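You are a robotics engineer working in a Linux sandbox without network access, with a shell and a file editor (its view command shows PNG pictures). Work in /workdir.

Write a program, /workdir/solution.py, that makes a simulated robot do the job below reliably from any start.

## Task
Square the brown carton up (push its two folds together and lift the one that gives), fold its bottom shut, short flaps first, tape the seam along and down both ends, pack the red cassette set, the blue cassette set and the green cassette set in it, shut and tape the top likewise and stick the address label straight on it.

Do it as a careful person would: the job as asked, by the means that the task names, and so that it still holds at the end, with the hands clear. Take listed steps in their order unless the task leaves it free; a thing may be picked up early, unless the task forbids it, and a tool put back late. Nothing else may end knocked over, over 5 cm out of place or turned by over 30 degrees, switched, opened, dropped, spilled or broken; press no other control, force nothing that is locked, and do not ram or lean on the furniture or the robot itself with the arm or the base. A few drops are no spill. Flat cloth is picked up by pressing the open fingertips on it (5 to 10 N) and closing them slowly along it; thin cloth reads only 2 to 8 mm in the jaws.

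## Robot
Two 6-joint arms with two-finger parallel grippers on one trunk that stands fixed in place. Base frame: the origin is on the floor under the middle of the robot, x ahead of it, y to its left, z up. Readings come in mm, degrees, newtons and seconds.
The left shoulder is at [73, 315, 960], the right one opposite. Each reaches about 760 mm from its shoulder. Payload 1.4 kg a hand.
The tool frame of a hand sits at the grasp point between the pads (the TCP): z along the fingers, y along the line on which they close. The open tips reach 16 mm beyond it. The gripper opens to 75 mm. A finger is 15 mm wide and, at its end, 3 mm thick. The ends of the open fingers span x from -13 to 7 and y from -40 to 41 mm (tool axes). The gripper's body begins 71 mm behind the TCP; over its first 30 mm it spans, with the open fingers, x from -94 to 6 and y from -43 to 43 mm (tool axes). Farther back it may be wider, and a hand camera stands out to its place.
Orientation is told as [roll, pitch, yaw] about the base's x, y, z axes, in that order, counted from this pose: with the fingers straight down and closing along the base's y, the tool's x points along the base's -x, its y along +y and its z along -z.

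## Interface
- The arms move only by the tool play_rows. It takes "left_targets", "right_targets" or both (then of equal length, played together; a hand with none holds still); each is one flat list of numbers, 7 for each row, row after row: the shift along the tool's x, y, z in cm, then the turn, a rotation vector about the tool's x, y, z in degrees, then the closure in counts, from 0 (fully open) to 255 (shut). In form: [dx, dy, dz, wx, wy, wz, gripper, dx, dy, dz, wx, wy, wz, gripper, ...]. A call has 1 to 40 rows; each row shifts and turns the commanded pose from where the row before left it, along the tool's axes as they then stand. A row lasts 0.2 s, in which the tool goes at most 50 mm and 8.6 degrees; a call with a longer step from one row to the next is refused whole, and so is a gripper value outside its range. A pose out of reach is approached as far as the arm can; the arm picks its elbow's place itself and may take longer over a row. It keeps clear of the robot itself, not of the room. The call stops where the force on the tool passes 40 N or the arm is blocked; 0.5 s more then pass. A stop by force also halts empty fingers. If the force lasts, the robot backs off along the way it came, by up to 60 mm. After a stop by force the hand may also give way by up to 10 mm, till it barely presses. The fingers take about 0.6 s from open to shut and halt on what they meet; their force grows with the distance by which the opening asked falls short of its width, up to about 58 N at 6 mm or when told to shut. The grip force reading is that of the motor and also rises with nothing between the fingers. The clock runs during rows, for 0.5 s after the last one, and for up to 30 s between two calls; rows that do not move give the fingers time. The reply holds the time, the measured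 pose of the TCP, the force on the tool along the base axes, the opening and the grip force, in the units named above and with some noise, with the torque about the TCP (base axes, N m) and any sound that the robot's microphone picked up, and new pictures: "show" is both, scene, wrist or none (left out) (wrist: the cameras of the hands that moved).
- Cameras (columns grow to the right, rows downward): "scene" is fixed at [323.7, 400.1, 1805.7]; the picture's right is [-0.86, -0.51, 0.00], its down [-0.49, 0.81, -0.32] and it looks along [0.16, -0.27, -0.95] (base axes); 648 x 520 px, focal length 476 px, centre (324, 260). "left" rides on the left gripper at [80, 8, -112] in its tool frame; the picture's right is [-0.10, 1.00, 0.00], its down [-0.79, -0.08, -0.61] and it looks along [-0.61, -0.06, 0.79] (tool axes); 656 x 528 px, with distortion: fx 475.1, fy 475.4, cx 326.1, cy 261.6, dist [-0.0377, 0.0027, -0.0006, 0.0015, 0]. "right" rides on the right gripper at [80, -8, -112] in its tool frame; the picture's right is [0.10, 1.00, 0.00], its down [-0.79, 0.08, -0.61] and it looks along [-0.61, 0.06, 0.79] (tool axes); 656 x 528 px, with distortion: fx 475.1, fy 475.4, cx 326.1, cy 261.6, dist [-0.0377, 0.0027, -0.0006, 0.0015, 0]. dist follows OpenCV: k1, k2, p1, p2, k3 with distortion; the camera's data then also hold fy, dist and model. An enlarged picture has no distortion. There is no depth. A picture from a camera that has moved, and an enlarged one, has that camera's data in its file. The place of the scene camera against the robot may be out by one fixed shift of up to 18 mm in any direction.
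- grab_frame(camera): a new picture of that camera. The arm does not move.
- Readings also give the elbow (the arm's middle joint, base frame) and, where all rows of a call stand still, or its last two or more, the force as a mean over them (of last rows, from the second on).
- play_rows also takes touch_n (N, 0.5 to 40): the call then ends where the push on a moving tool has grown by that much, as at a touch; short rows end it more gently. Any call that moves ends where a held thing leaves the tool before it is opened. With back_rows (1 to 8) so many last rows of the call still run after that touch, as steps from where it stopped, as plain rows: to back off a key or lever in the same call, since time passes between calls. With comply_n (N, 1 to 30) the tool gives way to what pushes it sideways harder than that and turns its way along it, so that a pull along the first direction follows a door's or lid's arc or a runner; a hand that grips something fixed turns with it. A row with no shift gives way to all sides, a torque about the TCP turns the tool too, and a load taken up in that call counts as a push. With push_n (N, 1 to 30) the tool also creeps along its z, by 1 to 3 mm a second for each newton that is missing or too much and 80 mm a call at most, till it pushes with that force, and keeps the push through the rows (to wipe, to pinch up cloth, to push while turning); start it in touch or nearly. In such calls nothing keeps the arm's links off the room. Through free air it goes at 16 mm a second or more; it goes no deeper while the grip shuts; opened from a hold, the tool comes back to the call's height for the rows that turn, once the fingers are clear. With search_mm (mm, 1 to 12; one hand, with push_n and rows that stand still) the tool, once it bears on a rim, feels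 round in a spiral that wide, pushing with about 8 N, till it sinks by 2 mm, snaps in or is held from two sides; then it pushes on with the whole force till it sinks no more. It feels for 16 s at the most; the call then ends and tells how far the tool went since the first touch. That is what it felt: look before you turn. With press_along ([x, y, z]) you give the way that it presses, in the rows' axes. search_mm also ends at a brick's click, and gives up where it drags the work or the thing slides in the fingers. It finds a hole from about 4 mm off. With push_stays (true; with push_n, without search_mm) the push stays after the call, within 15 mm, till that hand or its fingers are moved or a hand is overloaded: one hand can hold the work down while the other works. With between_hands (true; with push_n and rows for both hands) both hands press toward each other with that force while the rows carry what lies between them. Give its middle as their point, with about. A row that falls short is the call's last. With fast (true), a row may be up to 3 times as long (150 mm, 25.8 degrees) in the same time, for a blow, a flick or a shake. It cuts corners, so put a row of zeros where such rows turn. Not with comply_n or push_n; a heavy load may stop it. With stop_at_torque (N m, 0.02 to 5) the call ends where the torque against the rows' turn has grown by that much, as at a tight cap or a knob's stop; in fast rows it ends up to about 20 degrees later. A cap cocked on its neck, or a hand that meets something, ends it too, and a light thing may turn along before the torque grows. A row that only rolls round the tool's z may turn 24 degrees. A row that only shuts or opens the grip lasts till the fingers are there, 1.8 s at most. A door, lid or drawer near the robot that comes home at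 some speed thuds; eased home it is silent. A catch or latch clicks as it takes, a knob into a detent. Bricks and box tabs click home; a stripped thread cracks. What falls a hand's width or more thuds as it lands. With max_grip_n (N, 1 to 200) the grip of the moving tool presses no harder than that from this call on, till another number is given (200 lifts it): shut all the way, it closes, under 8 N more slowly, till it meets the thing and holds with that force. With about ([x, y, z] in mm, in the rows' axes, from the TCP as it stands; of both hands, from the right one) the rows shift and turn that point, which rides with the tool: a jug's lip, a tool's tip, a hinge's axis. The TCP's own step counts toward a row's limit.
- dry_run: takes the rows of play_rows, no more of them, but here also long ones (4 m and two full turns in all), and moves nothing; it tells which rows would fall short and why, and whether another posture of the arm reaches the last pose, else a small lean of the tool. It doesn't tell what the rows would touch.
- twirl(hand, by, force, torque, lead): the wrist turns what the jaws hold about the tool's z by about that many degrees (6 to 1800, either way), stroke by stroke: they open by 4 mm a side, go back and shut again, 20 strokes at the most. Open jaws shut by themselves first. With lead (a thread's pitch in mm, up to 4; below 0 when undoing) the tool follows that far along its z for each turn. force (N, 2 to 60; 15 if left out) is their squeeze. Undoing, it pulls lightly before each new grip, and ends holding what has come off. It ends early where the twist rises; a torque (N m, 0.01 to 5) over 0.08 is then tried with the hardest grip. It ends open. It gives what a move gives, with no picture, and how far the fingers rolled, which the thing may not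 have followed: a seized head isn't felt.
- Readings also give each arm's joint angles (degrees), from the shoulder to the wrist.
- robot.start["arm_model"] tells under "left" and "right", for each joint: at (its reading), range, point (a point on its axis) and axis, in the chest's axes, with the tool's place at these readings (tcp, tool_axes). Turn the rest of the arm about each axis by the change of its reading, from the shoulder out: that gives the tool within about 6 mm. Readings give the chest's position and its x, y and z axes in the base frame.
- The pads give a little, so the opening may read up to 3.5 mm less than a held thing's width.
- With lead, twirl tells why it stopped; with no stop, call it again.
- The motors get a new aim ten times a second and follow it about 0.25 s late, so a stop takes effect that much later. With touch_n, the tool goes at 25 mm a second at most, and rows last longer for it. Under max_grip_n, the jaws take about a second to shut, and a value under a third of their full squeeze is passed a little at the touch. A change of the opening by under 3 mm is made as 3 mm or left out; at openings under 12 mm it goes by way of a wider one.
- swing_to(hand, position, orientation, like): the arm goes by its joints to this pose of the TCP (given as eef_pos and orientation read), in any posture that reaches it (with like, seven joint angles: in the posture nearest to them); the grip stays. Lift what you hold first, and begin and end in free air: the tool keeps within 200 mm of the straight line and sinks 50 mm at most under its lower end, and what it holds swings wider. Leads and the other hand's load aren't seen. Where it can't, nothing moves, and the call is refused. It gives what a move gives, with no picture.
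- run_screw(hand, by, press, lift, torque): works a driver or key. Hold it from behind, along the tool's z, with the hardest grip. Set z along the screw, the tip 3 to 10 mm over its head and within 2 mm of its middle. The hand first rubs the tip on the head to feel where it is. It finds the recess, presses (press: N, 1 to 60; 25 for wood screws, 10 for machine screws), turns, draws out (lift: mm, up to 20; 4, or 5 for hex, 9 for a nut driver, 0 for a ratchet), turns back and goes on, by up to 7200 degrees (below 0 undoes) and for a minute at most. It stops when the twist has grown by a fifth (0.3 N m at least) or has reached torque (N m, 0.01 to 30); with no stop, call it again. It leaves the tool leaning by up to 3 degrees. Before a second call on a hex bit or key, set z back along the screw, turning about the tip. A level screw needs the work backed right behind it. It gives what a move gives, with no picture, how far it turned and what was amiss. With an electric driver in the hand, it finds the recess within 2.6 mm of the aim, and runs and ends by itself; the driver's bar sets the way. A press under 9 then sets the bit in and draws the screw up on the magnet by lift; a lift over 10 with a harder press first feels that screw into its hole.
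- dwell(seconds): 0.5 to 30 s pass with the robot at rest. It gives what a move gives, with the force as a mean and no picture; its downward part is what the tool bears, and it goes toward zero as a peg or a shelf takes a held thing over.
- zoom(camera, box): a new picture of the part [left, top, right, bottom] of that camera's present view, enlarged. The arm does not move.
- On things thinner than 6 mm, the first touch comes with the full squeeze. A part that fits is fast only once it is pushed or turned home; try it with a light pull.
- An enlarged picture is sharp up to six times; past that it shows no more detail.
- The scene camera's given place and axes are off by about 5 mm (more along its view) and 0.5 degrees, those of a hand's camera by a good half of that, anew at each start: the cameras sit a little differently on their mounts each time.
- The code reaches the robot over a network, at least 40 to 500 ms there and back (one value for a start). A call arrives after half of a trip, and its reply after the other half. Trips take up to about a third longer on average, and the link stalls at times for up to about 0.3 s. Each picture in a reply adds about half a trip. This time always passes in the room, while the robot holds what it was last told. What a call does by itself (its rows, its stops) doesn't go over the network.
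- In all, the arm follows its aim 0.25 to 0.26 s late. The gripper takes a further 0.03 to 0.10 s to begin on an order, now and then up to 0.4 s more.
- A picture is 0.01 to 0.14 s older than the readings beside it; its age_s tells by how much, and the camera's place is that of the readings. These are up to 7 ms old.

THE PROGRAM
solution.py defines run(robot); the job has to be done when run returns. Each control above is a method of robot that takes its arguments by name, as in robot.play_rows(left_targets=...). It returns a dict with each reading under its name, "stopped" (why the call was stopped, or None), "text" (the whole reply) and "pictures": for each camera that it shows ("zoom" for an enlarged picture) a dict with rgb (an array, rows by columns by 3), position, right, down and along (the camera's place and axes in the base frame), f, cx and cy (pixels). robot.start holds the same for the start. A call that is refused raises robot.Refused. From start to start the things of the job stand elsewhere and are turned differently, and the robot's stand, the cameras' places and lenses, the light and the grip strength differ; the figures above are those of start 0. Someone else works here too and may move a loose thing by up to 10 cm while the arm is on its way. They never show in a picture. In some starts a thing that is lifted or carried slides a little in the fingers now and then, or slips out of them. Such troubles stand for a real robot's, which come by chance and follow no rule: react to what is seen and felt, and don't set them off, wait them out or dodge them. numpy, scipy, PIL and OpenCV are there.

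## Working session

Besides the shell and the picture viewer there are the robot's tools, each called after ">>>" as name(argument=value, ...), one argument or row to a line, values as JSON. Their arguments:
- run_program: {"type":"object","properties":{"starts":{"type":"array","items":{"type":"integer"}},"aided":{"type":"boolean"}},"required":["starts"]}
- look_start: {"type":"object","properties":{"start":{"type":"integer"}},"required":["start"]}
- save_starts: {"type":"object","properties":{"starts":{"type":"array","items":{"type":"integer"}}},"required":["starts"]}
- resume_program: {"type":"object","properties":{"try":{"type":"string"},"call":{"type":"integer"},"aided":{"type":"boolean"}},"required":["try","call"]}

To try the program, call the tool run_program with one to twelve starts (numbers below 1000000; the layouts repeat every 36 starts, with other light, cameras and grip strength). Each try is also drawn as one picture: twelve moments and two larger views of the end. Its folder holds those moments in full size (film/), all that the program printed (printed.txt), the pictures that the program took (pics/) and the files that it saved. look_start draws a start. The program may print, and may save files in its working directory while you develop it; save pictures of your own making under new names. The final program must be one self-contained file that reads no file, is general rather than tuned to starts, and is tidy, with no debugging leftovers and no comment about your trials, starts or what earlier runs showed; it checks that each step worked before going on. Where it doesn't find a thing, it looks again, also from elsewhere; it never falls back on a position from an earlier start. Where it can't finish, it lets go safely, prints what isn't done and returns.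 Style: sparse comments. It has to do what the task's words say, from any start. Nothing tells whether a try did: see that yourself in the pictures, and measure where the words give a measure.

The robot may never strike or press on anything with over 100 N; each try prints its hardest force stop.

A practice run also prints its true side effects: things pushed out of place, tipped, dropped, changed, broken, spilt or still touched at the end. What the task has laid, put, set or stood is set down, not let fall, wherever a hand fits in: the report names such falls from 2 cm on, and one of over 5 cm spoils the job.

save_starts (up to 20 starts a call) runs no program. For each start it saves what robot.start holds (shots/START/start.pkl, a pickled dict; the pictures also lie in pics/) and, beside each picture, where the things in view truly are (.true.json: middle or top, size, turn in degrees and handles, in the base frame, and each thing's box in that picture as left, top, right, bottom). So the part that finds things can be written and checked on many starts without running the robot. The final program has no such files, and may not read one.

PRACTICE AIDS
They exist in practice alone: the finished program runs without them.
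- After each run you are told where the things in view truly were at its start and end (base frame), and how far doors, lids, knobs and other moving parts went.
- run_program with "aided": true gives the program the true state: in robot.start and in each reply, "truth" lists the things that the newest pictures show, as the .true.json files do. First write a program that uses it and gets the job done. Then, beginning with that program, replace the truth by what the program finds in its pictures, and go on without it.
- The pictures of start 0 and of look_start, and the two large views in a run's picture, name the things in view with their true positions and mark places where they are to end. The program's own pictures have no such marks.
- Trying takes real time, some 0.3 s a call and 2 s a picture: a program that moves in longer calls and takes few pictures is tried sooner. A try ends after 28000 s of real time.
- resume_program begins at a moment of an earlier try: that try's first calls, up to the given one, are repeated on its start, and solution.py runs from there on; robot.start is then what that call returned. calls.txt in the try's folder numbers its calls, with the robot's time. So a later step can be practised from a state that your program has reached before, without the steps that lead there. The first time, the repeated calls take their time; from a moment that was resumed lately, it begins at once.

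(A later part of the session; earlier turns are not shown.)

```bash
cd /workdir && cat src/eyes.py src/bench.py src/carry.py src/main.py src/dbg.py
```

```text
def looking(side, target, azimuth, dip, distance, roll):
    """The hand's poses for which its camera, sighting that way, has the target in the free part of its picture."""
    s = -SIGN[side]
    mount = Rot.from_matrix(np.column_stack([vec(-0.1 * s, 1, 0), vec(-0.79, -0.08 * s, -0.61), vec(-0.61, -0.06 * s, 0.79)]))
    sight = rot(Z, azimuth) @ rot(Y, dip) @ np.column_stack([Y, Z, X])
    R = sight @ rot(Z, roll) @ rot(X, -12) @ mount.as_matrix().T
    return target - sight[..., 2] * distance[..., None] - R @ vec(80, 8 * s, -112), R


class Eyes:
    """Takes pictures and puts their cameras where they truly are."""

    def __init__(self, arms):
        self.a, self.robot = arms, arms.robot
        self.error = {source: np.zeros(6) for source in ('scene', *SIDES)}
        self.white = dict.fromkeys(self.error, vec(150, 145, 130))
        self.whole = self.scene()

    def view(self, source, picture):
        view, a = View(picture, source), self.a
        p, R = (np.zeros(3), np.eye(3)) if source == 'scene' else a.told(source)
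        view.mount = (view.p - p) @ R, R.T @ view.R
        view.arms = {s: (a.joints(s) - ZERO[s], a.opening(s), a.load[s]) for s in SIDES}
        return self.place(view)

    def place(self, view):
        error, source = self.error[view.source], view.source
        p, R = (np.zeros(3), np.eye(3)) if source == 'scene' else forward(source, view.arms[source][0] + ZERO[source])[:2]
        view.p, view.R = p + R @ (view.mount[0] + error[:3]), R @ view.mount[1] @ from_rotvec(error[3:])
        view.reset(self.white[source])
        for side, (q, width, load) in view.arms.items():
            for i, balls in enumerate(arm_solids(side, q + ZERO[side], width, load)):
                if side != source or i not in (1, 2, 4, 5):
                    view.hide(balls)
        return view

    def hand(self, side):
        self.a.reply = self.robot.dwell(seconds=0.5)
        return self.view(side, self.robot.grab_frame(camera=side)['pictures'][side])

    def scene(self, middle=None, size=420.0):
        """The fixed camera's picture, enlarged round middle."""
        if middle is None:
            return self.view('scene', self.robot.grab_frame(camera='scene')['pictures']['scene'])
        whole = self.whole
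        full = vec(*whole.rgb.shape[1::-1])
        half = full / 2 * np.clip(size * whole.K[0, 0] / norm(middle - whole.p) / full[1], 1 / 6, 0.99)
        centre = np.clip(whole.project(middle), half, full - half)
        box = [int(v) for v in (*(centre - half), *(centre + half))]
        return self.view('scene', self.robot.zoom(camera='scene', box=box)['pictures']['zoom'])

    def aim(self, side, target, blocks, azimuth, dip, distance, roll=0.0):
        """Brings a hand's camera to bear on the target, as nearly that way as the arm can."""
        a, noise = self.a, self.a.random.normal(size=(500, 4)) * np.linspace(0, 1.6, 500)[:, None]
        values = vec(azimuth, dip, distance, roll) + noise * (25, 12, 0.08 * distance, 60)
        p, R = looking(side, target, *values.T)
        good = np.flatnonzero(a.score(side, p[:, None], R[:, None], a.width(side), blocks, load=a.load[side]) > 11)
        sight = Block((self.whole.p + target) / 2, frame(target - self.whole.p, X), (150, 150, norm(target - self.whole.p)))
        hides = gap(arm_balls(side, inverse(side, p[good], R[good])[0], 0), [sight]) < 0
        for i in good[np.argsort(norm(noise[good]) + 0.8 * hides)][:4]:
            try:
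                a.travel(side, p[i], R[i], blocks)
                return
            except Trouble:
                continue

    def look(self, side, *sight, **options):
        self.aim(side, *sight, **options)
        return self.hand(side)

    def survey(self):
        """Looks at the leaflet and the table from many postures and corrects the models of arms and cameras.

        Returns the views of the table and the marks that were seen."""
        a, views, tables, middle = self.a, [], [], vec(780, -50, 890)
        room = [Block((600, 0, TABLE), 0, (1200, 2400, 190)), easel((570, 0), 90, 1200)]
        for side in SIDES:
            a.park(side, room)
        self.whole = self.scene()
        scenes = [self.whole] + [self.scene(vec(450, y, TABLE), 480) for y in (-380, 0, 380)]
        for rolls in ((-25, 25), (-130, -95, -60, -20, 20, 60, 95, 130), (-110, -40, 40, 110), (-80, 0, 80)):
            for side in SIDES:
                s = SIGN[side]
                for roll in rolls:
                    azimuth, dip, distance = a.random.uniform((-5, 8, 330), (50, 50, 560))
                    views.append(self.look(side, middle, room, azimuth * s, dip, distance, roll))
                for x, y, azimuth in ((340, 40, 45), (520, 130, 20), (520, 480, -15), (330, 380, -10)) if len(rolls) == 8 else ():
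                    tables.append(self.look(side, vec(x, -y * s, TABLE), room, azimuth * s, 72, 600))
                a.park(side, room)
            if len(rolls) == 2:
                middle = rough_middle(views, middle)
                scenes.append(self.scene(middle, 520))
                continue
            errors, marks, shares = calibrate(scenes, views + tables)
            if all(sum(n >= 15 for v, n in zip(views + tables, shares[1:]) if v.source == s) >= 8 for s in SIDES):
                break
        for source, error in errors.items():
            self.error[source] = error[:6]
        for side in SIDES:
            ZERO[side], FOOT[side] = errors[side][6:12], FOOT[side] + errors[side][12:]
        self.balance([self.place(v) for v in scenes + tables])
        a.resume()
        return [self.place(v) for v in scenes + tables], marks

    def balance(self, views):
        """Takes each camera's white from the grey table."""
        points = GROUND[40:86:3, 80:250:3]
        for source in self.white:
            seen = np.concatenate([v.sample(v.rgb, points)[v.sample(v.free, points) > 0.9] for v in views if v.source == source])
            self.white[source] = np.median(seen[seen.min(1) > 0.75 * np.percentile(seen.min(1), 85)], 0)

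    def shift(self, d, views):
        """Moves the origin of the whole model."""
        for side in SIDES:
            FOOT[side] = FOOT[side] + d
        self.error['scene'][:3] += d
        self.a.resume()
        for view in views:
            self.place(view)
ORDER = ('red', 'blue', 'green')
SIGHTS = ((0, 50, 430), (25, 68, 520), (-25, 38, 480), (0, 78, 600))


class Bench:
    """The robot and what it knows of the things on the table."""

    def __init__(self, robot):
        self.a = Arms(robot)
        self.e = Eyes(self.a)
        self.things, self.packed = {}, []
        self.table = self.box = self.gun = self.label = self.spot = None

    def blocks(self, *without):
        return [TABLE_TOP] + [block for name, block in self.things.items() if name not in without]

    def solids(self, *without):
        """What may stand between a camera and a thing."""
        return [Block(b.middle, b.axes, b.size * 0.85) for b in self.blocks(*without)[1:]]

    def set_box(self, box):
        self.box, self.things['carton'] = box, box.body()

    def set_gun(self, pose):
        self.gun, self.things['gun'] = pose, Block((*pose[:2], TABLE + 29), pose[2], (310, 128, 58))

    def set_label(self, pose):
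        middle = vec(*pose[:2], TABLE + 38) + 14 * heading(pose[2] + 90)
        self.label, self.things['feeder'] = pose, Block(middle, pose[2], (122, 144, 76))

    def views(self, target, sides=SIDES, sight=SIGHTS[0], size=420.0):
        turn, dip, distance = sight
        for side in sides:
            self.e.aim(side, target, self.blocks(), bearing(target - FOOT[side]) + (10 + turn) * SIGN[side], dip, distance)
        return [self.e.hand(side) for side in sides] + [self.e.scene(target, size)]

    def search(self, name, find, target, sides=SIDES):
        """Looks toward the target from one place after another until find makes the thing out."""
        for turn, sight in enumerate(SIGHTS):
            found = find(self.views(target, sides, sight, 420 + 150 * turn))
            if found is not None:
                return found
        raise Trouble(f'the {name} is not to be seen')

    def find_box(self, views, guesses, loose):
        """The opened carton, in the likeliest of the guessed states, and how far it seems to stand over the table.

        loose tells how far its place, its turn, its shear and its flaps may be out."""
        others, found = self.solids('carton'), []
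        for anywhere, guess in itertools.product((False, True), guesses):
            if found and (found[-1][0] > 0.9 or anywhere and guess is guesses[0] and max(f[0] for f in found) > 0.72):
                break
            for box in elsewhere(views, guess, others) if anywhere else [guess]:
                model = lambda k: box.but(middle=box.middle + k[:3], axes=rot(Z, k[3]) @ box.axes, shear=box.shear + k[4], folds=box.folds + k[5:])
                sigma = np.repeat((loose[0], 3, *loose[1:]), (2, 1, 1, 1, 4))
                k, support, _ = fit(lambda k: model(k).plates(), np.zeros(9), sigma, views, 'card', others, 10)
                found.append((support, model(k * (np.arange(9) != 2)), k[2]))
        support, box, lift = max(found, key=lambda f: f[0])
        note('  lift', lift, [f[0] * 100 for f in found])
        return (box, lift) if support > 0.66 else None

    def see_box(self, loose=(6, 3, 0.5, 3), guesses=()):
        """Finds the carton again, as it was last or as in one of the guesses."""
        box, lift = self.search('carton', lambda views: self.find_box(views, [self.box, *guesses], loose), self.box.middle)
        self.e.shift(-0.6 * lift * Z, [self.e.whole])
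        self.set_box(box)
        spy(self, 'seen')
        return box

    def box_moved(self, sides=SIDES):
        """With hands about to touch the carton: whether it is no longer where it was seen. If so, they back off."""
        a, box = self.a, self.box
        views = [self.e.hand(s) for s in sides] + [self.e.scene(box.middle, 520)]
        model = lambda k: box.but(middle=box.middle + k[:3], axes=rot(Z, k[3]) @ box.axes).plates()
        off, support, length = fit(model, (0, 0, 0, 0), (4, 4, 2, 1.5), views, 'card', self.solids('carton'), 10)
        note('moved?', off, support * 100, length)
        moved = length > 100 and (support < 0.5 or norm(off * (1, 1, 0, 1)) > 8)
        if moved:
            a.play({s: glide(a.aim[s], (a.aim[s][0] + Z * 40, a.aim[s][1])) for s in sides})
        return moved

    def take_stock(self):
        views, marks = self.e.survey()
        self.table, self.things['leaflet'] = find_table(views), find_leaflet(marks)
        behind, room = self.solids(), Block((600, 0, TABLE), 0, (1200, 2400, 190))

        def found(name, find):
            for x, y in ((350, 300), (350, -300), (550, 450), (550, -450), (450, 0), (450, 0)):
                pose = find()
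                if pose is not None:
                    return pose
                side = 'left' if y >= 0 else 'right'
                views.append(self.e.look(side, vec(x, y, TABLE), self.blocks() + [room], 0, 75, 560))
            raise Trouble(f'the {name} is not to be seen')

        flat = found('carton', lambda: find_flat(views, behind))
        self.set_gun(found('tape gun', lambda: find_gun(views, behind)))
        sets = [found(f'{c} cassette set', lambda: find_cassette(views, c, behind, self.blocks())) for c in ORDER]
        self.e.shift(-Z * np.mean([flat[3], np.median(sets, 0)[3] - 1]), views)
        self.set_box(lying(*flat[:3]))
        self.set_label(found('label', lambda: find_label(views, self.table, behind)))
        self.things.update({c: cassette(*pose[:3]) for c, pose in zip(ORDER, sets)})
def cassette_grips(shifts=(0,)):
    """The tool's poses in a cassette set's frame."""
    grips = list(itertools.product(shifts, (0, -7, 7, -14, 14, -25, 25), (1, -1)))
    return (np.array([vec(shift, 0, 26) for shift, _, _ in grips]),
            np.array([frame(vec(sin(tilt), 0, -cos(tilt)), Y * flip) for _, tilt, flip in grips]))


def from_above(thing, grips, way):
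    ps = thing.middle + grips[0] @ thing.axes.T
    return ps[:, None] + way, repeated(thing.axes @ grips[1], len(way))


def putting_scores(a, goal, grips, way, obstacles):
    return a.score('left', *from_above(goal, grips, way), 46, obstacles, other=False)


def cassette_again(b, colour, views):
    """Where a cassette set stands now, first sought where it stood."""
    old, others = b.things[colour], b.solids(colour)
    guess = *old.middle[:2], bearing(old.axes[:, 0]), 0
    pose = best_fit(lambda k: [cassette(*k)], [guess], (5, 5, 4, 1), views, colour, others, 6, least=0.65)
    return find_cassette(views, colour, others, [b.things['gun'], b.things['leaflet']]) if pose is None else pose


def pick_cassette(b, colour, goals, way, obstacles, shifts):
    """Grips a cassette set so that it can be set down at one of the goals; returns that goal and the grip."""
    a, grips = b.a, cassette_grips(shifts)
    awkward = 6 * np.abs(grips[1][:, 0, 2]) + np.abs(grips[0][:, 0]) / 6
    putting = np.array([putting_scores(a, g, grips, way, obstacles) for g in goals])
    for _ in range(5):
        thing, around = b.things[colour], b.blocks(colour)
        taking = a.score('left', *from_above(thing, grips, np.outer((0, 30, 70), Z)), 62, around, other=False)
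        table = np.minimum(np.minimum(taking, putting), 9) * 3 - awkward - 0.1 * np.arange(len(goals))[:, None]
        g, k = np.unravel_index(np.argmax(table), table.shape)
        note('pick', colour, g, grips[0][k], grips[1][k][:, 2], taking[k], putting[g, k])
        if min(taking[k], putting[g, k]) < -2:
            raise Trouble(f'the {colour} cassette set is out of reach')
        grip = grips[0][k], grips[1][k]
        p, R = thing.middle + thing.axes @ grip[0], thing.axes @ grip[1]
        a.closure['left'] = counts(62)
        a.reach('left', p + Z * 70, R, b.blocks())
        pose = cassette_again(b, colour, [b.e.hand('left'), b.e.scene(thing.middle, 380)])
        if pose is None:
            pose = b.search(f'{colour} cassette set', lambda views: cassette_again(b, colour, views), thing.middle, ['left'])
            b.things[colour] = cassette(*pose[:3])
            continue
        now = b.things[colour] = cassette(*pose[:2], bearing(thing.axes[:, 0]) + wrap(pose[2] - bearing(thing.axes[:, 0]), 180))
        if norm(now.middle - thing.middle) > 12 or now.axes[:, 0] @ thing.axes[:, 0] < cos(10):
            continue
        p, R = now.middle + now.axes @ grip[0], now.axes @ grip[1]
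        a.move('left', p + Z * 40, R)
        if not a.move('left', p, speed=12) and 30 < a.grip('left', 0, max_grip_n=35) < 42:
            centres = (np.array(list(itertools.product((-40, 0, 40), (0,), (-18, 18)))) - grip[0]) @ grip[1]
            a.hold('left', np.column_stack([centres, np.full(6, 24)]), 1.7, -grip[0] @ grip[1])
            return goals[g], grip
        a.grip('left', 62)
        a.move('left', p + Z * 70, R)
    raise Trouble(f'the {colour} cassette set could not be gripped')


def move_cassette(b, colour, goals, way, obstacles, shifts=(0,)):
    """Carries a cassette set to one of the goals and sets it down there; way leads down to a goal."""
    a = b.a
    for _ in range(4):
        goal, grip = pick_cassette(b, colour, goals, way, obstacles, shifts)
        p, R = goal.middle + goal.axes @ grip[0], goal.axes @ grip[1]
        stops = [(p + offset, R) for offset in way]
        try:
            a.shift('left', Z * 30)
            a.travel('left', *stops[0], b.blocks(colour), margin=14)
            if len(way) > 3:
                a.level('left')
            a.play({'left': through(stops[:-1], 16) + glide(stops[-2], (p - Z * 2, R), 4)})
            note('put', a.lag('left'), a.opening('left'))
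            b.things[colour] = goal
        except Slipped:
            b.things[colour] = cassette(*a.point('left')[:2], bearing(a.pose('left')[1][:, 0]))
        a.hold('left', None)
        a.grip('left', 47)
        if b.things[colour] is goal:
            a.play({'left': through(stops[::-1], 22)})
            return
        a.move('left', vec(*a.aim['left'][0][:2], stops[0][0][2]), speed=20)
        b.things[colour] = cassette(*b.search(f'{colour} cassette set', lambda v: cassette_again(b, colour, v), b.things[colour].middle, ['left'])[:3])
    raise Trouble(f'the {colour} cassette set keeps slipping')


def stage(b, colour, zones):
    """Sets a cassette set down outside the zones."""
    a, old = b.a, b.things[colour]
    places = [cassette(x, y, yaw) for x in np.arange(b.table[0] + 50, 660, 25) for y in np.arange(50, 700, 25) for yaw in range(0, 360, 45)]
    outlines = np.array([outline(p) for p in places])
    free = ((gap(outlines, zones) > 0) & (gap(outlines, b.blocks(colour)[1:]) > 36) & (inside(b.table, outlines, (15, 25)).min(-1) > 0)
            & (np.abs(norm(outlines.mean(1)[:, :2] - FOOT['left'][:2]) - 365) < 120))
    places = sorted((p for p, ok in zip(places, free) if ok), key=lambda p: norm(p.middle - old.middle) - 30 * p.axes[0] @ old.axes[0])
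    if not places:
        raise Trouble(f'there is no room for the {colour} cassette set')
    move_cassette(b, colour, places[:12] + places[12::5][:20], np.outer((65, 12, 0), Z), b.blocks(colour))
def work_spot(b, height, under):
    """Where the standing carton is best folded and taped."""
    a, blocks = b.a, b.blocks('carton', *ORDER)
    places = sorted(itertools.product(range(410, 561, 15), range(-150, 101, 20), range(-55, -19, 5)),
                    key=lambda p: norm(vec(p[0] - 485, p[1] + 50, (p[2] + 40) * 4)))
    best = -np.inf, None
    for x, y, yaw in places:
        box = Carton((x, y, TABLE + height), yaw, under=[under] * 4)
        rim = outline(Block((x, y, TABLE + 30), yaw, box.body().size))
        score = min(inside(b.table, rim).min() - 10, gap(rim, blocks[1:]) - 25, 8)
        for plan, bonus in ((taping_plan, 0), (straddle_plan, 1), (pressing_plan, 1), (first_plan, 4)):
            score = min(score, plan(a, box, blocks)[0] + bonus) if score > best[0] else score
        best = max(best, (score, box), key=lambda option: option[0])
        if score >= 8:
            break
    note('spot', best[0], best[1].middle, bearing(best[1].axes[:, 0]))
    return best[1]


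def choose_spot(b):
    b.spot = work_spot(b, 119, 0)


def shut_top(b):
    b.spot = work_spot(b, 50, 90)
    bring_box(b, b.spot)
    shut(b)


STEPS = [('find the things', Bench.take_stock), ('find room to work', choose_spot), ('make room', make_room), ('open the carton', open_carton), ('stand it up', stand_up),
         ('square it', square), ('fold the bottom shut', shut), ('tape the bottom', tape),
         ('turn it over', turn_over), ('pack it', pack), ('fold the top shut', shut_top), ('tape the top', tape)]
np.set_printoptions(precision=1,suppress=True,linewidth=200)
import pickle,copy,time,traceback
_log=open('log.txt','w')
def fmt(x):
    if isinstance(x,(float,np.floating)): return '%.1f'%x
    if isinstance(x,np.ndarray): return np.array2string(x,precision=2 if np.abs(x).max(initial=0)<1.01 else 1,suppress_small=True).replace('\n','')
    if isinstance(x,(list,tuple)): return '('+' '.join(map(fmt,x))+')'
    if isinstance(x,dict): return ' '.join(f'{k}={fmt(v)}' for k,v in x.items())
    return str(x)
def note(*a): print(*map(fmt,a),file=_log,flush=True)
FAKE=False; SUPPORT=[0]; _B=[None]; _T=[None]
class Tap:
    def __init__(s,r,n=0): s.r,s.n,s.truth,s.last=r,n,[],None; _T[0]=s
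    def __getattr__(s,n):
        f=getattr(s.r,n)
        if n in('start','Refused'): return f
        def g(**k):
            s.n+=1; r=f(**k)
            if r.get('pictures'): s.truth=r.get('truth',[])
            h=[l for l in r.get('text','').split('\n') if l.startswith('heard')]
            if h: note('   call',s.n,*h)
            return r
        return g
def ang(T):
    d={t['name'].replace('brown carton ',''):t['now'] for t in T if 'now' in t}
    w=[v if k[0] in 'lr' else 180-v for k,v in d.items() if 'wall' in k]
    f=' '.join(k[0].upper()+k.split()[1][0]+':%d'%round(v) for k,v in sorted(d.items(),key=lambda kv:kv[0].split()[1]+kv[0]) if 'flap' in k and abs(v)>=1)
    c={t['name'][13:]:t for t in T if t['name'].startswith('brown carton')}
    mid=[np.add(c[p]['centre'],c[q]['centre'])/2 for p,q in(('','back wall'),('left wall','right wall')) if p in c and q in c]
    return 'W',w[0] if w else None,f,mid[:1] or [t['centre'] for k,t in c.items() if k==''],[(t['yaw'],t['tilt']) for k,t in c.items() if k=='']
def spy(b,tag=''):
    a=b.a
    if FAKE: return
    if tag=='seen': note('  seen',b.box.middle,bearing(b.box.axes[:,0]),b.box.shear,b.box.folds,'|',*ang(_T[0].truth)); return
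    if SPY: a.robot.zoom(camera='scene',box=_box(b,b.box.middle,520))
    note('  #%d'%_T[0].n,tag,*(ang(_T[0].truth) if SPY else ()),*[(s[0],a.lag(s).round().astype(int).tolist(),a.force(s).round().astype(int).tolist(),a.opening(s)) for s in SIDES])
def gspy(b,grip,tag=''):
    if FAKE: return
    a=b.a; p,R=a.pose('right'); G=R@grip[1].T; p=p-G@grip[0]; box=b.box; loc=lambda p,m,A:((p-m)@A-vec(0,0,49.5)).round().astype(int).tolist(); out=[]
    if SPY:
        a.robot.zoom(camera='scene',box=_box(b,(box.middle+p)/2,600)); t=thing('red tape gun'); W=ang(_T[0].truth)
        if t and W[3] and W[4]:
            d=t[0]['tilt']-np.degrees(np.arccos(G[2,2])); GT=rot(np.cross(Z,G[:,2]),d)@G; yaw=bearing(box.axes[:,0]); yaw+=wrap(W[4][0][0]-yaw,180)
            out=['true',loc(np.array(t[0]['centre'])+GT@ROLLER,W[3][0],rot(Z,yaw)),'dtilt',d,W[2],W[3][0],W[4][0][0]]
    note('  #%d'%_T[0].n,tag,'roller',loc(p,box.middle,box.axes),*out,'F',(a.force('right')@box.axes).round(),(a.force('left')@box.axes).round(),a.opening('right'))
def _box(b,middle,size):
    w=b.e.whole; full=vec(*w.rgb.shape[1::-1]); half=full/2*np.clip(size*w.K[0,0]/norm(middle-w.p)/full[1],1/6,.99); c=np.clip(w.project(middle),half,full-half)
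    return [int(v) for v in(*(c-half),*(c+half))]
def thing(name): return [t for t in _T[0].truth if t['name']==name]
_view0=Eyes.view
def _view(self,source,picture):
    v=_view0(self,source,picture); v.truth=_T[0].truth; v.t=self.a.reply['time']; v.n=_T[0].n; v.cal=dict(FOOT),dict(ZERO),copy.deepcopy(self.error),dict(self.white)
    if not FAKE:
        with open('views.pkl','ab') as f: pickle.dump({k:(cv2.imencode('.jpg',x,[1,97])[1] if k=='rgb' else x) for k,x in vars(v).items() if k not in('masks','free')},f)
    return v
Eyes.view=_view
def enc(x):
    if isinstance(x,(Block,Carton,View)): return ('@',type(x).__name__,{k:v for k,v in vars(x).items() if k not in('masks','free','truth','cal')})
    if isinstance(x,dict): return {k:enc(v) for k,v in x.items()}
    return x
def dec(x):
    if isinstance(x,tuple) and len(x)==3 and isinstance(x[0],str) and x[0]=='@':
        o=object.__new__(globals()[x[1]]); vars(o).update(x[2]); return o
    if isinstance(x,dict): return {k:dec(v) for k,v in x.items()}
    return x
def save(b,name):
    if FAKE: return
    st=dict(b={k:v for k,v in vars(b).items() if k not in('a','e')},a={k:v for k,v in vars(b.a).items() if k not in('robot','reply')},
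            e={k:v for k,v in vars(b.e).items() if k not in('a','robot')},FOOT=dict(FOOT),ZERO=dict(ZERO),reply={k:v for k,v in b.a.reply.items() if k!='pictures'},call=_T[0].n)
    pickle.dump(enc(st),open(f'ck_{name}.pkl','wb')); note('== checkpoint',name,'call',_T[0].n,'t',b.a.reply['time'],'cpu',time.process_time())
def resumed(robot,path):
    st=dec(pickle.load(open(path,'rb'))); FOOT.update(st['FOOT']); ZERO.update(st['ZERO'])
    if FAKE: robot.put(st['reply'])
    b=object.__new__(Bench); b.a=object.__new__(Arms); b.e=object.__new__(Eyes)
    b.packed=[]; b.top_spot=st['b'].get('packing_spot'); vars(b).update(st['b']); vars(b.a).update(st['a']); vars(b.e).update(st['e'])
    b.a.robot=b.e.robot=Tap(robot,st['call']); b.a.reply=st['reply']; b.e.a=b.a; b.e.place(b.e.whole)
    return b
def run(robot):
    b=_B[0]=resumed(robot,FROM) if FROM else Bench(Tap(robot))
    try:
        for i,(name,step) in enumerate(STEPS):
            if FIRST_STEP<=i<=LAST_STEP:
                note('>>',i,name); step(b); save(b,i)
        if 'extra' in globals(): extra(b); save(b,'x')
    except Exception:
        note(traceback.format_exc()[-900:])
        if FAKE: raise
```

```bash
cd /workdir && cat src/shut.py src/turn.py src/pack.py src/x8.py src/x9.py
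```

```text
CREASE = 160.0, 390.0
FAR, NEAR, FIRST, SECOND = FLAPS
FAR_FINGER = vec(0, -39, 16)


def poke(box, flap, angles, radius, along):
    """Where a fingertip bears on a flap at these angles, and the force that it takes."""
    angles = np.asarray(angles, float)
    push = -box.flap_axes(flap, angles)[..., 0] * (CREASE[flap[0]] / radius * np.clip(angles / 15, 0, 1))[:, None]
    return box.on_flap(flap, angles, radius, along, 4), push


def tip_path(side, tips, forces, Rs, at=TIP):
    return [braced(side, t - R @ at, R, f, at) for t, f, R in zip(tips, forces, np.broadcast_to(Rs, (len(tips), 3, 3)))]


def tip_plan(a, side, tips, Rs, blocks, touched, width=0, at=TIP, other=False):
    Rs = repeated(Rs, len(tips)) if Rs.ndim == 3 else Rs
    ps = tips - Rs @ at
    return a.score(side, ps, Rs, width, blocks, touched, other), ps, Rs


def pinch_plan(a, side, box, flap, angles, grips, blocks):
    """The best way to pinch a flap and turn it through these angles: score, positions and axes."""
    along, radius, lean, roll = np.array(list(itertools.product(*grips, (90, -90))), float).T[..., None]
    ps = box.on_flap(flap, angles, radius, along)
    Rs = box.flap_axes(flap, angles) @ rot(X, 180 - lean) @ rot(Z, roll)
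    around = blocks + [box.flap(f) for f in FLAPS if f != flap]
    score = np.minimum(a.score(side, ps[:, ::2], Rs[:, ::2], 6, around, [box.body(False)], False),
                       a.score(side, *approach(ps, Rs), 36, around + [box.body(False)], other=False))
    return best_path((score, ps, Rs))


def parts(b):
    """The things on the table, with the carton as its body and its four flaps."""
    return b.blocks('carton') + [b.box.body(False)] + [b.box.flap(f) for f in FLAPS]


def pinch(b, side, p, R):
    b.a.closure[side] = counts(36)
    b.a.reach(side, p - R[:, 2] * 60, R, parts(b))
    b.a.move(side, p, R, speed=15)
    b.a.grip(side, 0, max_grip_n=30)


def unpinch(a, side, p, R):
    a.move(side, p, R, speed=8)
    a.grip(side, 22)
    a.shift(side, -R[:, 2] * 60, speed=15)


def bearing_down(side, ps, Rs):
    return [braced(side, p, R, -Z * 2, np.zeros(3)) for p, R in zip(ps, Rs)]


def straddle_plan(a, box, blocks):
    """The open left hand leads the near short flap down; the open right hand follows on the far one and spans both."""
    length, across = box.axes.T[:2]
    lead = vec(-12, 0, 8, 15, 22, 30, 38, 45, 52, 60, 70, 80, 90, 100, 100, 100, 100)
    trail = vec(-12, 0, 9, 18, 27, 35, 42, 47, 51, 55, 58, 60, 62, 65, 76, 87, 97)
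    ways = {'left': (*poke(box, NEAR, lead, np.interp(lead, (0, 60), (58, 42)), 0), frame(length * sin(54) - Z * cos(54), across), TIP),
            'right': (*poke(box, FAR, trail, 62.5, -25), rot(length, np.interp(trail, (0, 97), (35, 17))) @ frame(-Z, -length), FAR_FINGER)}
    around = blocks + [box.flap(f) for f in LONG]
    score = min(tip_plan(a, s, tips, np.broadcast_to(Rs, (1, len(tips), 3, 3)), around, [], 75, at)[0][0] for s, (tips, _, Rs, at) in ways.items())
    return score, {s: tip_path(s, *way) for s, way in ways.items()}


def first_plan(a, box, blocks):
    angles = np.linspace(box.folds[2], 76, 13)
    shut_short = box.but(folds=(95, 95, *box.folds[2:]))
    return *pinch_plan(a, 'left', shut_short, FIRST, angles, ((75, 82, 88), (42, 50, 56), (60, 70, 80)), blocks), angles


def fold_short(b):
    """Pushes both short flaps flat; the right hand stays on them."""
    a, box = b.a, b.box
    length = box.axes[:, 0]
    score, paths = straddle_plan(a, box, b.blocks('carton'))
    note('straddle', score, paths['left'][0][1].T @ box.axes)
    a.closure = dict.fromkeys(SIDES, 0)
    a.travel_both({s: (path[0][0] - path[0][1][:, 2] * 50, path[0][1]) for s, path in paths.items()}, parts(b))
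    if b.box_moved():
        return False
    a.play({s: glide(a.aim[s], path[0], 15) for s, path in paths.items()})
    a.play(paths)
    for _ in range(4):
        off = (a.point('right') - box.middle) @ length + 1
        note('right', (a.point('right') - box.middle) @ box.axes, 'left', (a.point('left') - box.middle) @ box.axes)
        if abs(off) < 2:
            break
        a.shift('right', -length * off, speed=4)
    spy(b, 'straddled')
    a.shift('left', Z * 15 - length * 15, speed=8)
    a.shift('left', Z * 10 - length * 50)
    b.set_box(box.but(folds=(97, 97, *box.folds[2:])))
    return True


def fold_long(b, straddled):
    """The left hand folds one long flap over the short ones and holds it while the right hand folds the other."""
    a, box, blocks = b.a, b.box, b.blocks('carton')
    across = box.axes[:, 1]
    score, ps, Rs, bends = first_plan(a, box, blocks)
    note('first', score, (ps[0] - box.middle) @ box.axes, Rs[0].T @ box.axes)
    pinch(b, 'left', ps[0], Rs[0])
    path, (low, high) = bearing_down('left', ps, Rs), np.searchsorted(bends, (42, 66))
    a.play({'left': path[:low + 2]})
    if straddled:
        a.shift('right', Z * 25 - across * 3, speed=8)
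        a.shift('right', Z * 75 - across * 15)
    a.play({'left': path[low + 2:] + path[-1:] * 35 + path[high:][::-1]})
    spy(b, 'first')
    b.set_box(box.but(folds=(90, 90, bends[high], box.folds[3])))
    angles = vec(-18, -8, 0, 7, 15, 22, 27, 32, 36, 41, 46, 52, 60, 69, 78, 86) + min(0, box.folds[3]) * np.linspace(1, 0, 16)
    tips, forces = poke(box, SECOND, angles, 60, -62)
    leans = hands(bearing(across) + vec(0, 15, 30), (30, 42), (0,))
    score, _, axes = best_path(tip_plan(a, 'right', tips, leans, blocks, [box.flap(SECOND, angles), box.body(False)]))
    note('second', score, axes[0].T @ box.axes)
    pushing = tip_path('right', tips, forces, axes)
    a.closure['right'] = 255
    a.travel('right', *pushing[0], parts(b))
    yielding_at = np.interp(angles, (31, 51), (high, low)).round().astype(int)
    holding_back = [braced('left', ps[i], Rs[i], -Z * 2 - f * (0.85, 0.85, 0), np.zeros(3)) for i, f in zip(yielding_at, forces)]
    start = a.pose('left')[0]
    for i, j in ((0, 8), (8, 12), (12, 16)):
        a.play({'right': pushing[i:j], 'left': holding_back[i:j]})
        spy(b, 'second %d' % angles[j - 1])
        note('     left moved', (a.pose('left')[0] - start) @ box.axes, 'right off', (a.point('right') - tips[j - 1]) @ box.axes, 'F', a.force('right') @ box.axes, a.force('left') @ box.axes)
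    a.play({'right': pushing[-1:] * 15})
    spy(b, 'second')
    a.play({'right': list(zip(tips - axes @ TIP, axes))[:3:-1], 'left': holding_back[:-4:-1] + path[low:low + 1]})
    unpinch(a, 'left', ps[max(low - 1, 0)], Rs[max(low - 1, 0)])
    a.shift('right', Z * 40 - across * 20)


def shut(b):
    """Folds the upper end's flaps in, the short ones first, till the long ones stay leaning over them."""
    for _ in range(6):
        if b.box.folds[2:].min() > 28:
            return
        trapped = b.box.folds[2:].max() > 25
        if not trapped:
            square(b)
        elif first_plan(b.a, b.box, b.blocks('carton'))[0] < 0:
            bring_box(b, b.spot)
        if trapped or fold_short(b):
            fold_long(b, not trapped)
            b.set_box(b.box.but(folds=(85, 85, 39, 44)))
        b.see_box((8, 5, 1, 12), [b.box.but(folds=f) for f in ((85, 85, 35, 10), (55, 55, 10, 10))])
    raise Trouble('the flaps do not stay folded')
PACKING_PLACE, TURNING_PLACE, PADDLES = (440, 45, 0), (455, 10, 0), {'left': 48, 'right': 0}


def lowest(box):
    """How far the carton's middle lies over its lowest point."""
    body = box.body()
    return np.abs(body.axes[2]) @ body.size / 2 + (box.middle - body.middle)[2] - 1


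def carrying_plan(a, box, goal, pitch, blocks):
    """An open and a shut hand on the long walls raise the carton's near side by pitch and set it down at goal (x, y, yaw).

    The fingers stay nearly level, or their tips would slide on the card.
    Returns the score, each hand's path, the carton's turns along it and the carton at its end."""
    across, t = box.axes[:, 1], np.r_[0, np.linspace(0, 1, 25), 1]
    on, checked = np.clip(1.3 * t - 0.15, 0, 1), np.r_[0, 1:26:3, 26]
    turns = rot(Z, wrap(goal[2] + 90 - bearing(across)) * on) @ rot(across, pitch * on)
    middles = box.middle + np.outer(on, vec(*goal[:2], 0) - box.middle)
    middles[:, 2] = TABLE + vec(*(lowest(box.but(axes=R @ box.axes)) for R in turns))
    middles[:, 2] += np.minimum(16 if pitch else 8, 110 * np.minimum(t, 1 - t))
    touched = middles + turns @ box.axes[:, 2] * (24 if middles[-1, 2] < TABLE + 70 else 8)
    slabs = Block(middles[checked, None], turns[checked] @ box.axes, (LENGTH + 8, WIDTH + 8, 250))
    ahead, spans, plans = np.cross(across, Z), WIDTH / 2 + np.r_[28, np.full(25, 5), 28], {}
    lean, rise, flip = np.array(list(itertools.product((35, 45, 55, 65, 72, 77, 84), range(-90, 151, 15), (1, -1))), float).T[..., None]
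    for side in SIDES:
        inward = across * SIGN[side]
        fingers = inward * sin(lean) + cos(lean) * (ahead * sin(rise) - Z * cos(rise))
        Rs = turns @ np.array([frame(z, y) for z, y in zip(fingers, flip * (ahead * cos(rise) + Z * sin(rise)))])[:, None]
        Rs = Rs[Rs[..., 2, 2].min(1) > -0.23]
        ps = touched - turns @ inward * spans[:, None] - Rs @ TIP
        plans[side] = a.score(side, ps[:, checked], Rs[:, checked], PADDLES[side], blocks, [slabs], other=False), ps, Rs
    return *a.pair(plans, PADDLES.values(), 15), turns, box.but(middle=middles[-1], axes=turns[-1] @ box.axes)


def carry_box(b, plan, squeeze=8):
    """Carries the carton between both hands as planned and finds it again."""
    a, (score, plans, turns, end), start = b.a, plan, b.box
    note('carry', score, start.middle, end.middle, [Rs[0][:, 2] for _, Rs in plans.values()])
    inward = {s: turns @ start.axes[:, 1] * SIGN[s] for s in SIDES}
    a.closure = {s: counts(width) for s, width in PADDLES.items()}
    a.travel_both({s: (ps[0], Rs[0]) for s, (ps, Rs) in plans.items()}, parts(b))
    if b.box_moved():
        b.see_box((12, 6, 0.5, 2))
        return
    free = {s: list(zip(*plan)) for s, plan in plans.items()}
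    held = {s: [braced(s, *pose, n * squeeze) for pose, n in zip(free[s], inward[s])] for s in SIDES}
    span = lambda: norm(a.point('left') - a.point('right'))
    a.play({s: glide(*free[s][:2], steps=3) + glide(free[s][1], held[s][1], steps=5) for s in SIDES})
    note('span', (a.point('left') - start.middle) @ start.axes, (a.point('right') - start.middle) @ start.axes)
    spy(b, 'squeezed')
    width, now = span(), 15
    if not a.play({s: path[2:16] for s, path in held.items()}) and span() > width - 5:
        note('span', width, span()); spy(b, 'half')
        a.play({s: path[16:-1] + [(path[-1][0] - Z * 3, path[-1][1]) for path in [path[:-1]] * 2] for s, path in held.items()})
        now = -2
    note('span', width, span()); spy(b, 'carried')
    a.play({s: glide(a.aim[s], free[s][now], steps=4) + glide(free[s][now], (free[s][now][0] - inward[s][now] * 23, free[s][now][1]), steps=3)
            for s in SIDES})
    b.set_box(end)
    b.see_box((10, 5, 0.5, 3), [start.but(middle=vec(*end.middle[:2], start.middle[2]))])


def place_of(box):
    return vec(*box.middle[:2], bearing(box.axes[:, 1]) - 90)


def bring_box(b, spot):
    """Moves the standing carton to the spot."""
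    for _ in range(5):
        if at_spot(b.box, spot):
            return
        goals = np.linspace(place_of(spot), place_of(b.box), 4)[:3]
        carry_box(b, best_carry(b, goals[:1 + 2 * (abs(goals[0, 2] - goals[2, 2]) > 10)], 0, lambda end: 9))


def best_carry(b, goals, pitch, suits):
    """The plan to the first of the goals that the arms manage well and that suits what follows, else the best."""
    blocks, best = b.blocks('carton'), (-np.inf, None)
    for goal in goals:
        plan = carrying_plan(b.a, b.box, goal, pitch, blocks)
        rim = outline(Block((*goal[:2], TABLE + 30), goal[2], np.abs(rot(Z, -goal[2]) @ plan[3].axes) @ (LENGTH, WIDTH, DEPTH)))
        score = min(plan[0], inside(b.table, rim).min() + 35, gap(rim, blocks[1:]) - 30)
        if score > best[0]:
            best = max(best, (min(score, suits(plan[3])), plan), key=lambda option: option[0])
        if best[0] > 4:
            break
    note('best', best[0])
    return best[1]


def near(place):
    return np.add(place, sorted(itertools.product((0, -15, 15, 30), (0, -25, 25, 50), (0, -7, 7)), key=lambda d: norm(d * vec(1, 0.7, 3))))


def turn_over(b):
    """Turns the carton onto its taped bottom in two quarter turns."""
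    a, box = b.a, b.box
    b.set_box(Carton(box.middle, box.axes * (-1, 1, -1), 180 - box.shear, under=(90, 90, 90, 90)))
    blocks = b.blocks('carton', *ORDER)
    turnable = lambda box: carrying_plan(a, box, place_of(box), 90, blocks)[0]
    for _ in range(8):
        up = b.box.axes[2, 2]
        if up > 0.5:
            return
        if up < -0.5:
            plan = best_carry(b, near(TURNING_PLACE)[:12], 90, turnable)
        else:
            plan = best_carry(b, near(PACKING_PLACE), 90, lambda end: packing_score(a, end, blocks) + 2)
        carry_box(b, plan if plan[0] > 1 else best_carry(b, near(TURNING_PLACE), 0, turnable))
    raise Trouble('the carton does not get turned over')
SLOTS, SHIFTS = (51, 0, -51), (-28, -18, 18, 28)


def slots(box, along):
    """A cassette set standing across the carton, either way round."""
    return [cassette(*box.at(along, 0, 0)[:2], bearing(box.axes[:, 0]) + turn, 5) for turn in (90, -90)]


def way_in(box, along):
    """Down between the flaps at the carton's near end, then over to the slot."""
    back = box.axes[:, 0] * min(0, -45 - along)
    return np.array([back + Z * 178, back + Z * 130, back + Z * 85, Z * 80, Z * 45, Z * 12, Z * 0])


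def packing_score(a, box, blocks):
    grips = cassette_grips(SHIFTS)
    return min(putting_scores(a, slots(box, along)[0], grips, way_in(box, along), blocks + box.plates()).max() for along in SLOTS)


def in_box(b, colour, views):
    """How many square millimetres of that colour the views show inside the carton."""
    within_walls = b.box.body(False).distance(GROUND + Z * 50) < -6
    return max(np.nansum(plan_of([view], colour, 76, b.box.plates())[within_walls]) * CELL ** 2 for view in views)


def pack(b):
    a = b.a
    packable = lambda box: packing_score(a, box, b.blocks('carton', *ORDER)) + 2
    for colour, along in zip(ORDER, SLOTS):
        if packable(b.box) < 2.5:
            carry_box(b, best_carry(b, near(np.add(PACKING_PLACE, (-15, 25, 0))), 0, packable))
        a.park('right', b.blocks())
        move_cassette(b, colour, slots(b.box, along), way_in(b.box, along), b.blocks('carton', *ORDER) + b.box.plates(), SHIFTS)
        del b.things[colour]
        b.packed.append(colour)
        b.see_box((6, 3, 0.5, 3))
        area = in_box(b, colour, [b.e.scene(b.box.middle), b.e.hand('left')])
        note('packed', colour, area, [(t['centre'], t['yaw'], t['tilt']) for t in thing('cassette set')])
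        if area < 1000 and not FAKE:
            raise Trouble(f'the {colour} cassette set is not in the carton')
def run(robot):
    a,e=dev(robot); flat=lying(487,71,-88).body(FLAP,FLAP); B=OB+[flat,TABLE_TOP]
    u=heading(-71); v=np.cross(Z,u); c=vec(305,-424,815); feeder=Block(c+v*30-Z*38,-71,(120,110,74)); O=[b for b in B if b is not OB[3]]
    a.park('left',B); a.grip('left',75)
    peek(a,e,'right',c-v*45,B,azs=(-71,-50,-90,-30),els=(35,50,65),ds=(200,260))
    a.park('right',B)
    R=rot(u,-60)@frame(v*cos(-15)+u*sin(-15),Z); up=R[:,1]*np.sign(R[2,1])
    far=c-v*36+Z*2.5
    at=lambda w:far-up*w/2-R@TIP
    a.closure['right']=int(255*(1-32/75))
    print(a.score('right',np.array([[at(32)+Z*40,at(32),at(0)]]),np.array([[R]*3]),32,O,[feeder]))
    a.travel('right',at(32)+Z*45,R,B); a.level('right')
    peek(a,e,'left',c-v*45,B,azs=(-71,-80,-90),els=(15,25,35),ds=(230,300,380))
    a.move('right',at(32),speed=8); keep(e.hand('left')); keep(e.hand('right')); rep(a,'right'); print(lab(a))
    for w in(20,10,0):
        a.play({'right':[(at(w),R,int(255*(1-w/75)))]*2},max_grip_n=25); keep(e.hand('left')); rep(a,'right'); print(lab(a),heard(a))
    keep(e.hand('right'))
    for d in(Z*10,Z*15,Z*20+v*5,Z*25+v*20,Z*30+v*30,Z*40):
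        a.shift('right',d,speed=6); keep(e.hand('left')); rep(a,'right'); print(lab(a),heard(a))
    keep(e.hand('right')); keep(e.scene(c+Z*70,300))
def run(robot):
    a,e=dev(robot); restore(a); flat=lying(487,71,-88).body(FLAP,FLAP); B=OB+[flat,TABLE_TOP]
    p,R=a.pose('right'); u=heading(-74); L=rot(u,-66)@np.column_stack([u,np.cross(Z,u),Z]); c=vec(340,-424,919)
    Lh=R.T@L; ch=R.T@(c-p); print(Lh,ch); end=ch+Lh[:,1]*57
    top=752.5; u=heading(0); v=Y; tip=vec(487,-3,top)
    def at(theta,back,h):
        G=rot(u,-theta)@np.column_stack([u,v,Z])@Lh.T; return tip-v*back+Z*h-G@(end-Lh[:,1]*93),G
    a.park('left',B)
    for th in(30,35,40,45,50):
        P=[at(th,93*cos(th),93*sin(th)+15),at(th,90,7)]
        print(th,a.score('right',np.array([[x[0] for x in P]]),np.array([[x[1] for x in P]]),10,[b for b in B if b is not flat],[flat]))
    th=40
    a.load['right']=np.array([[*(ch+Lh@vec(x,y,0)),10] for x in(-30,30) for y in(0,48)])
    a.travel('right',*at(th,93*cos(th),93*sin(th)+30),B); a.level('right'); a.load['right']=None
    peek(a,e,'left',tip-v*50+Z*20,B,azs=(0,-20,-40,180,160,200),els=(20,30,40),ds=(230,300))
    def s(tag): keep(e.hand('left')); rep(a,'right',tag); print(lab(a),heard(a))
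    for t in(40,30,20,12,5):
        a.move('right',*at(th,93*cos(t)-(40-t)*.08,93*sin(t)),speed=4); s(t)
    a.grip('right',10); s('open')
    for k in range(3):
        a.shift('right',-v*10+Z*2,speed=3); s('back')
    a.shift('right',-v*30+Z*30,speed=8); s('away'); keep(e.scene(tip-v*50,300))
```

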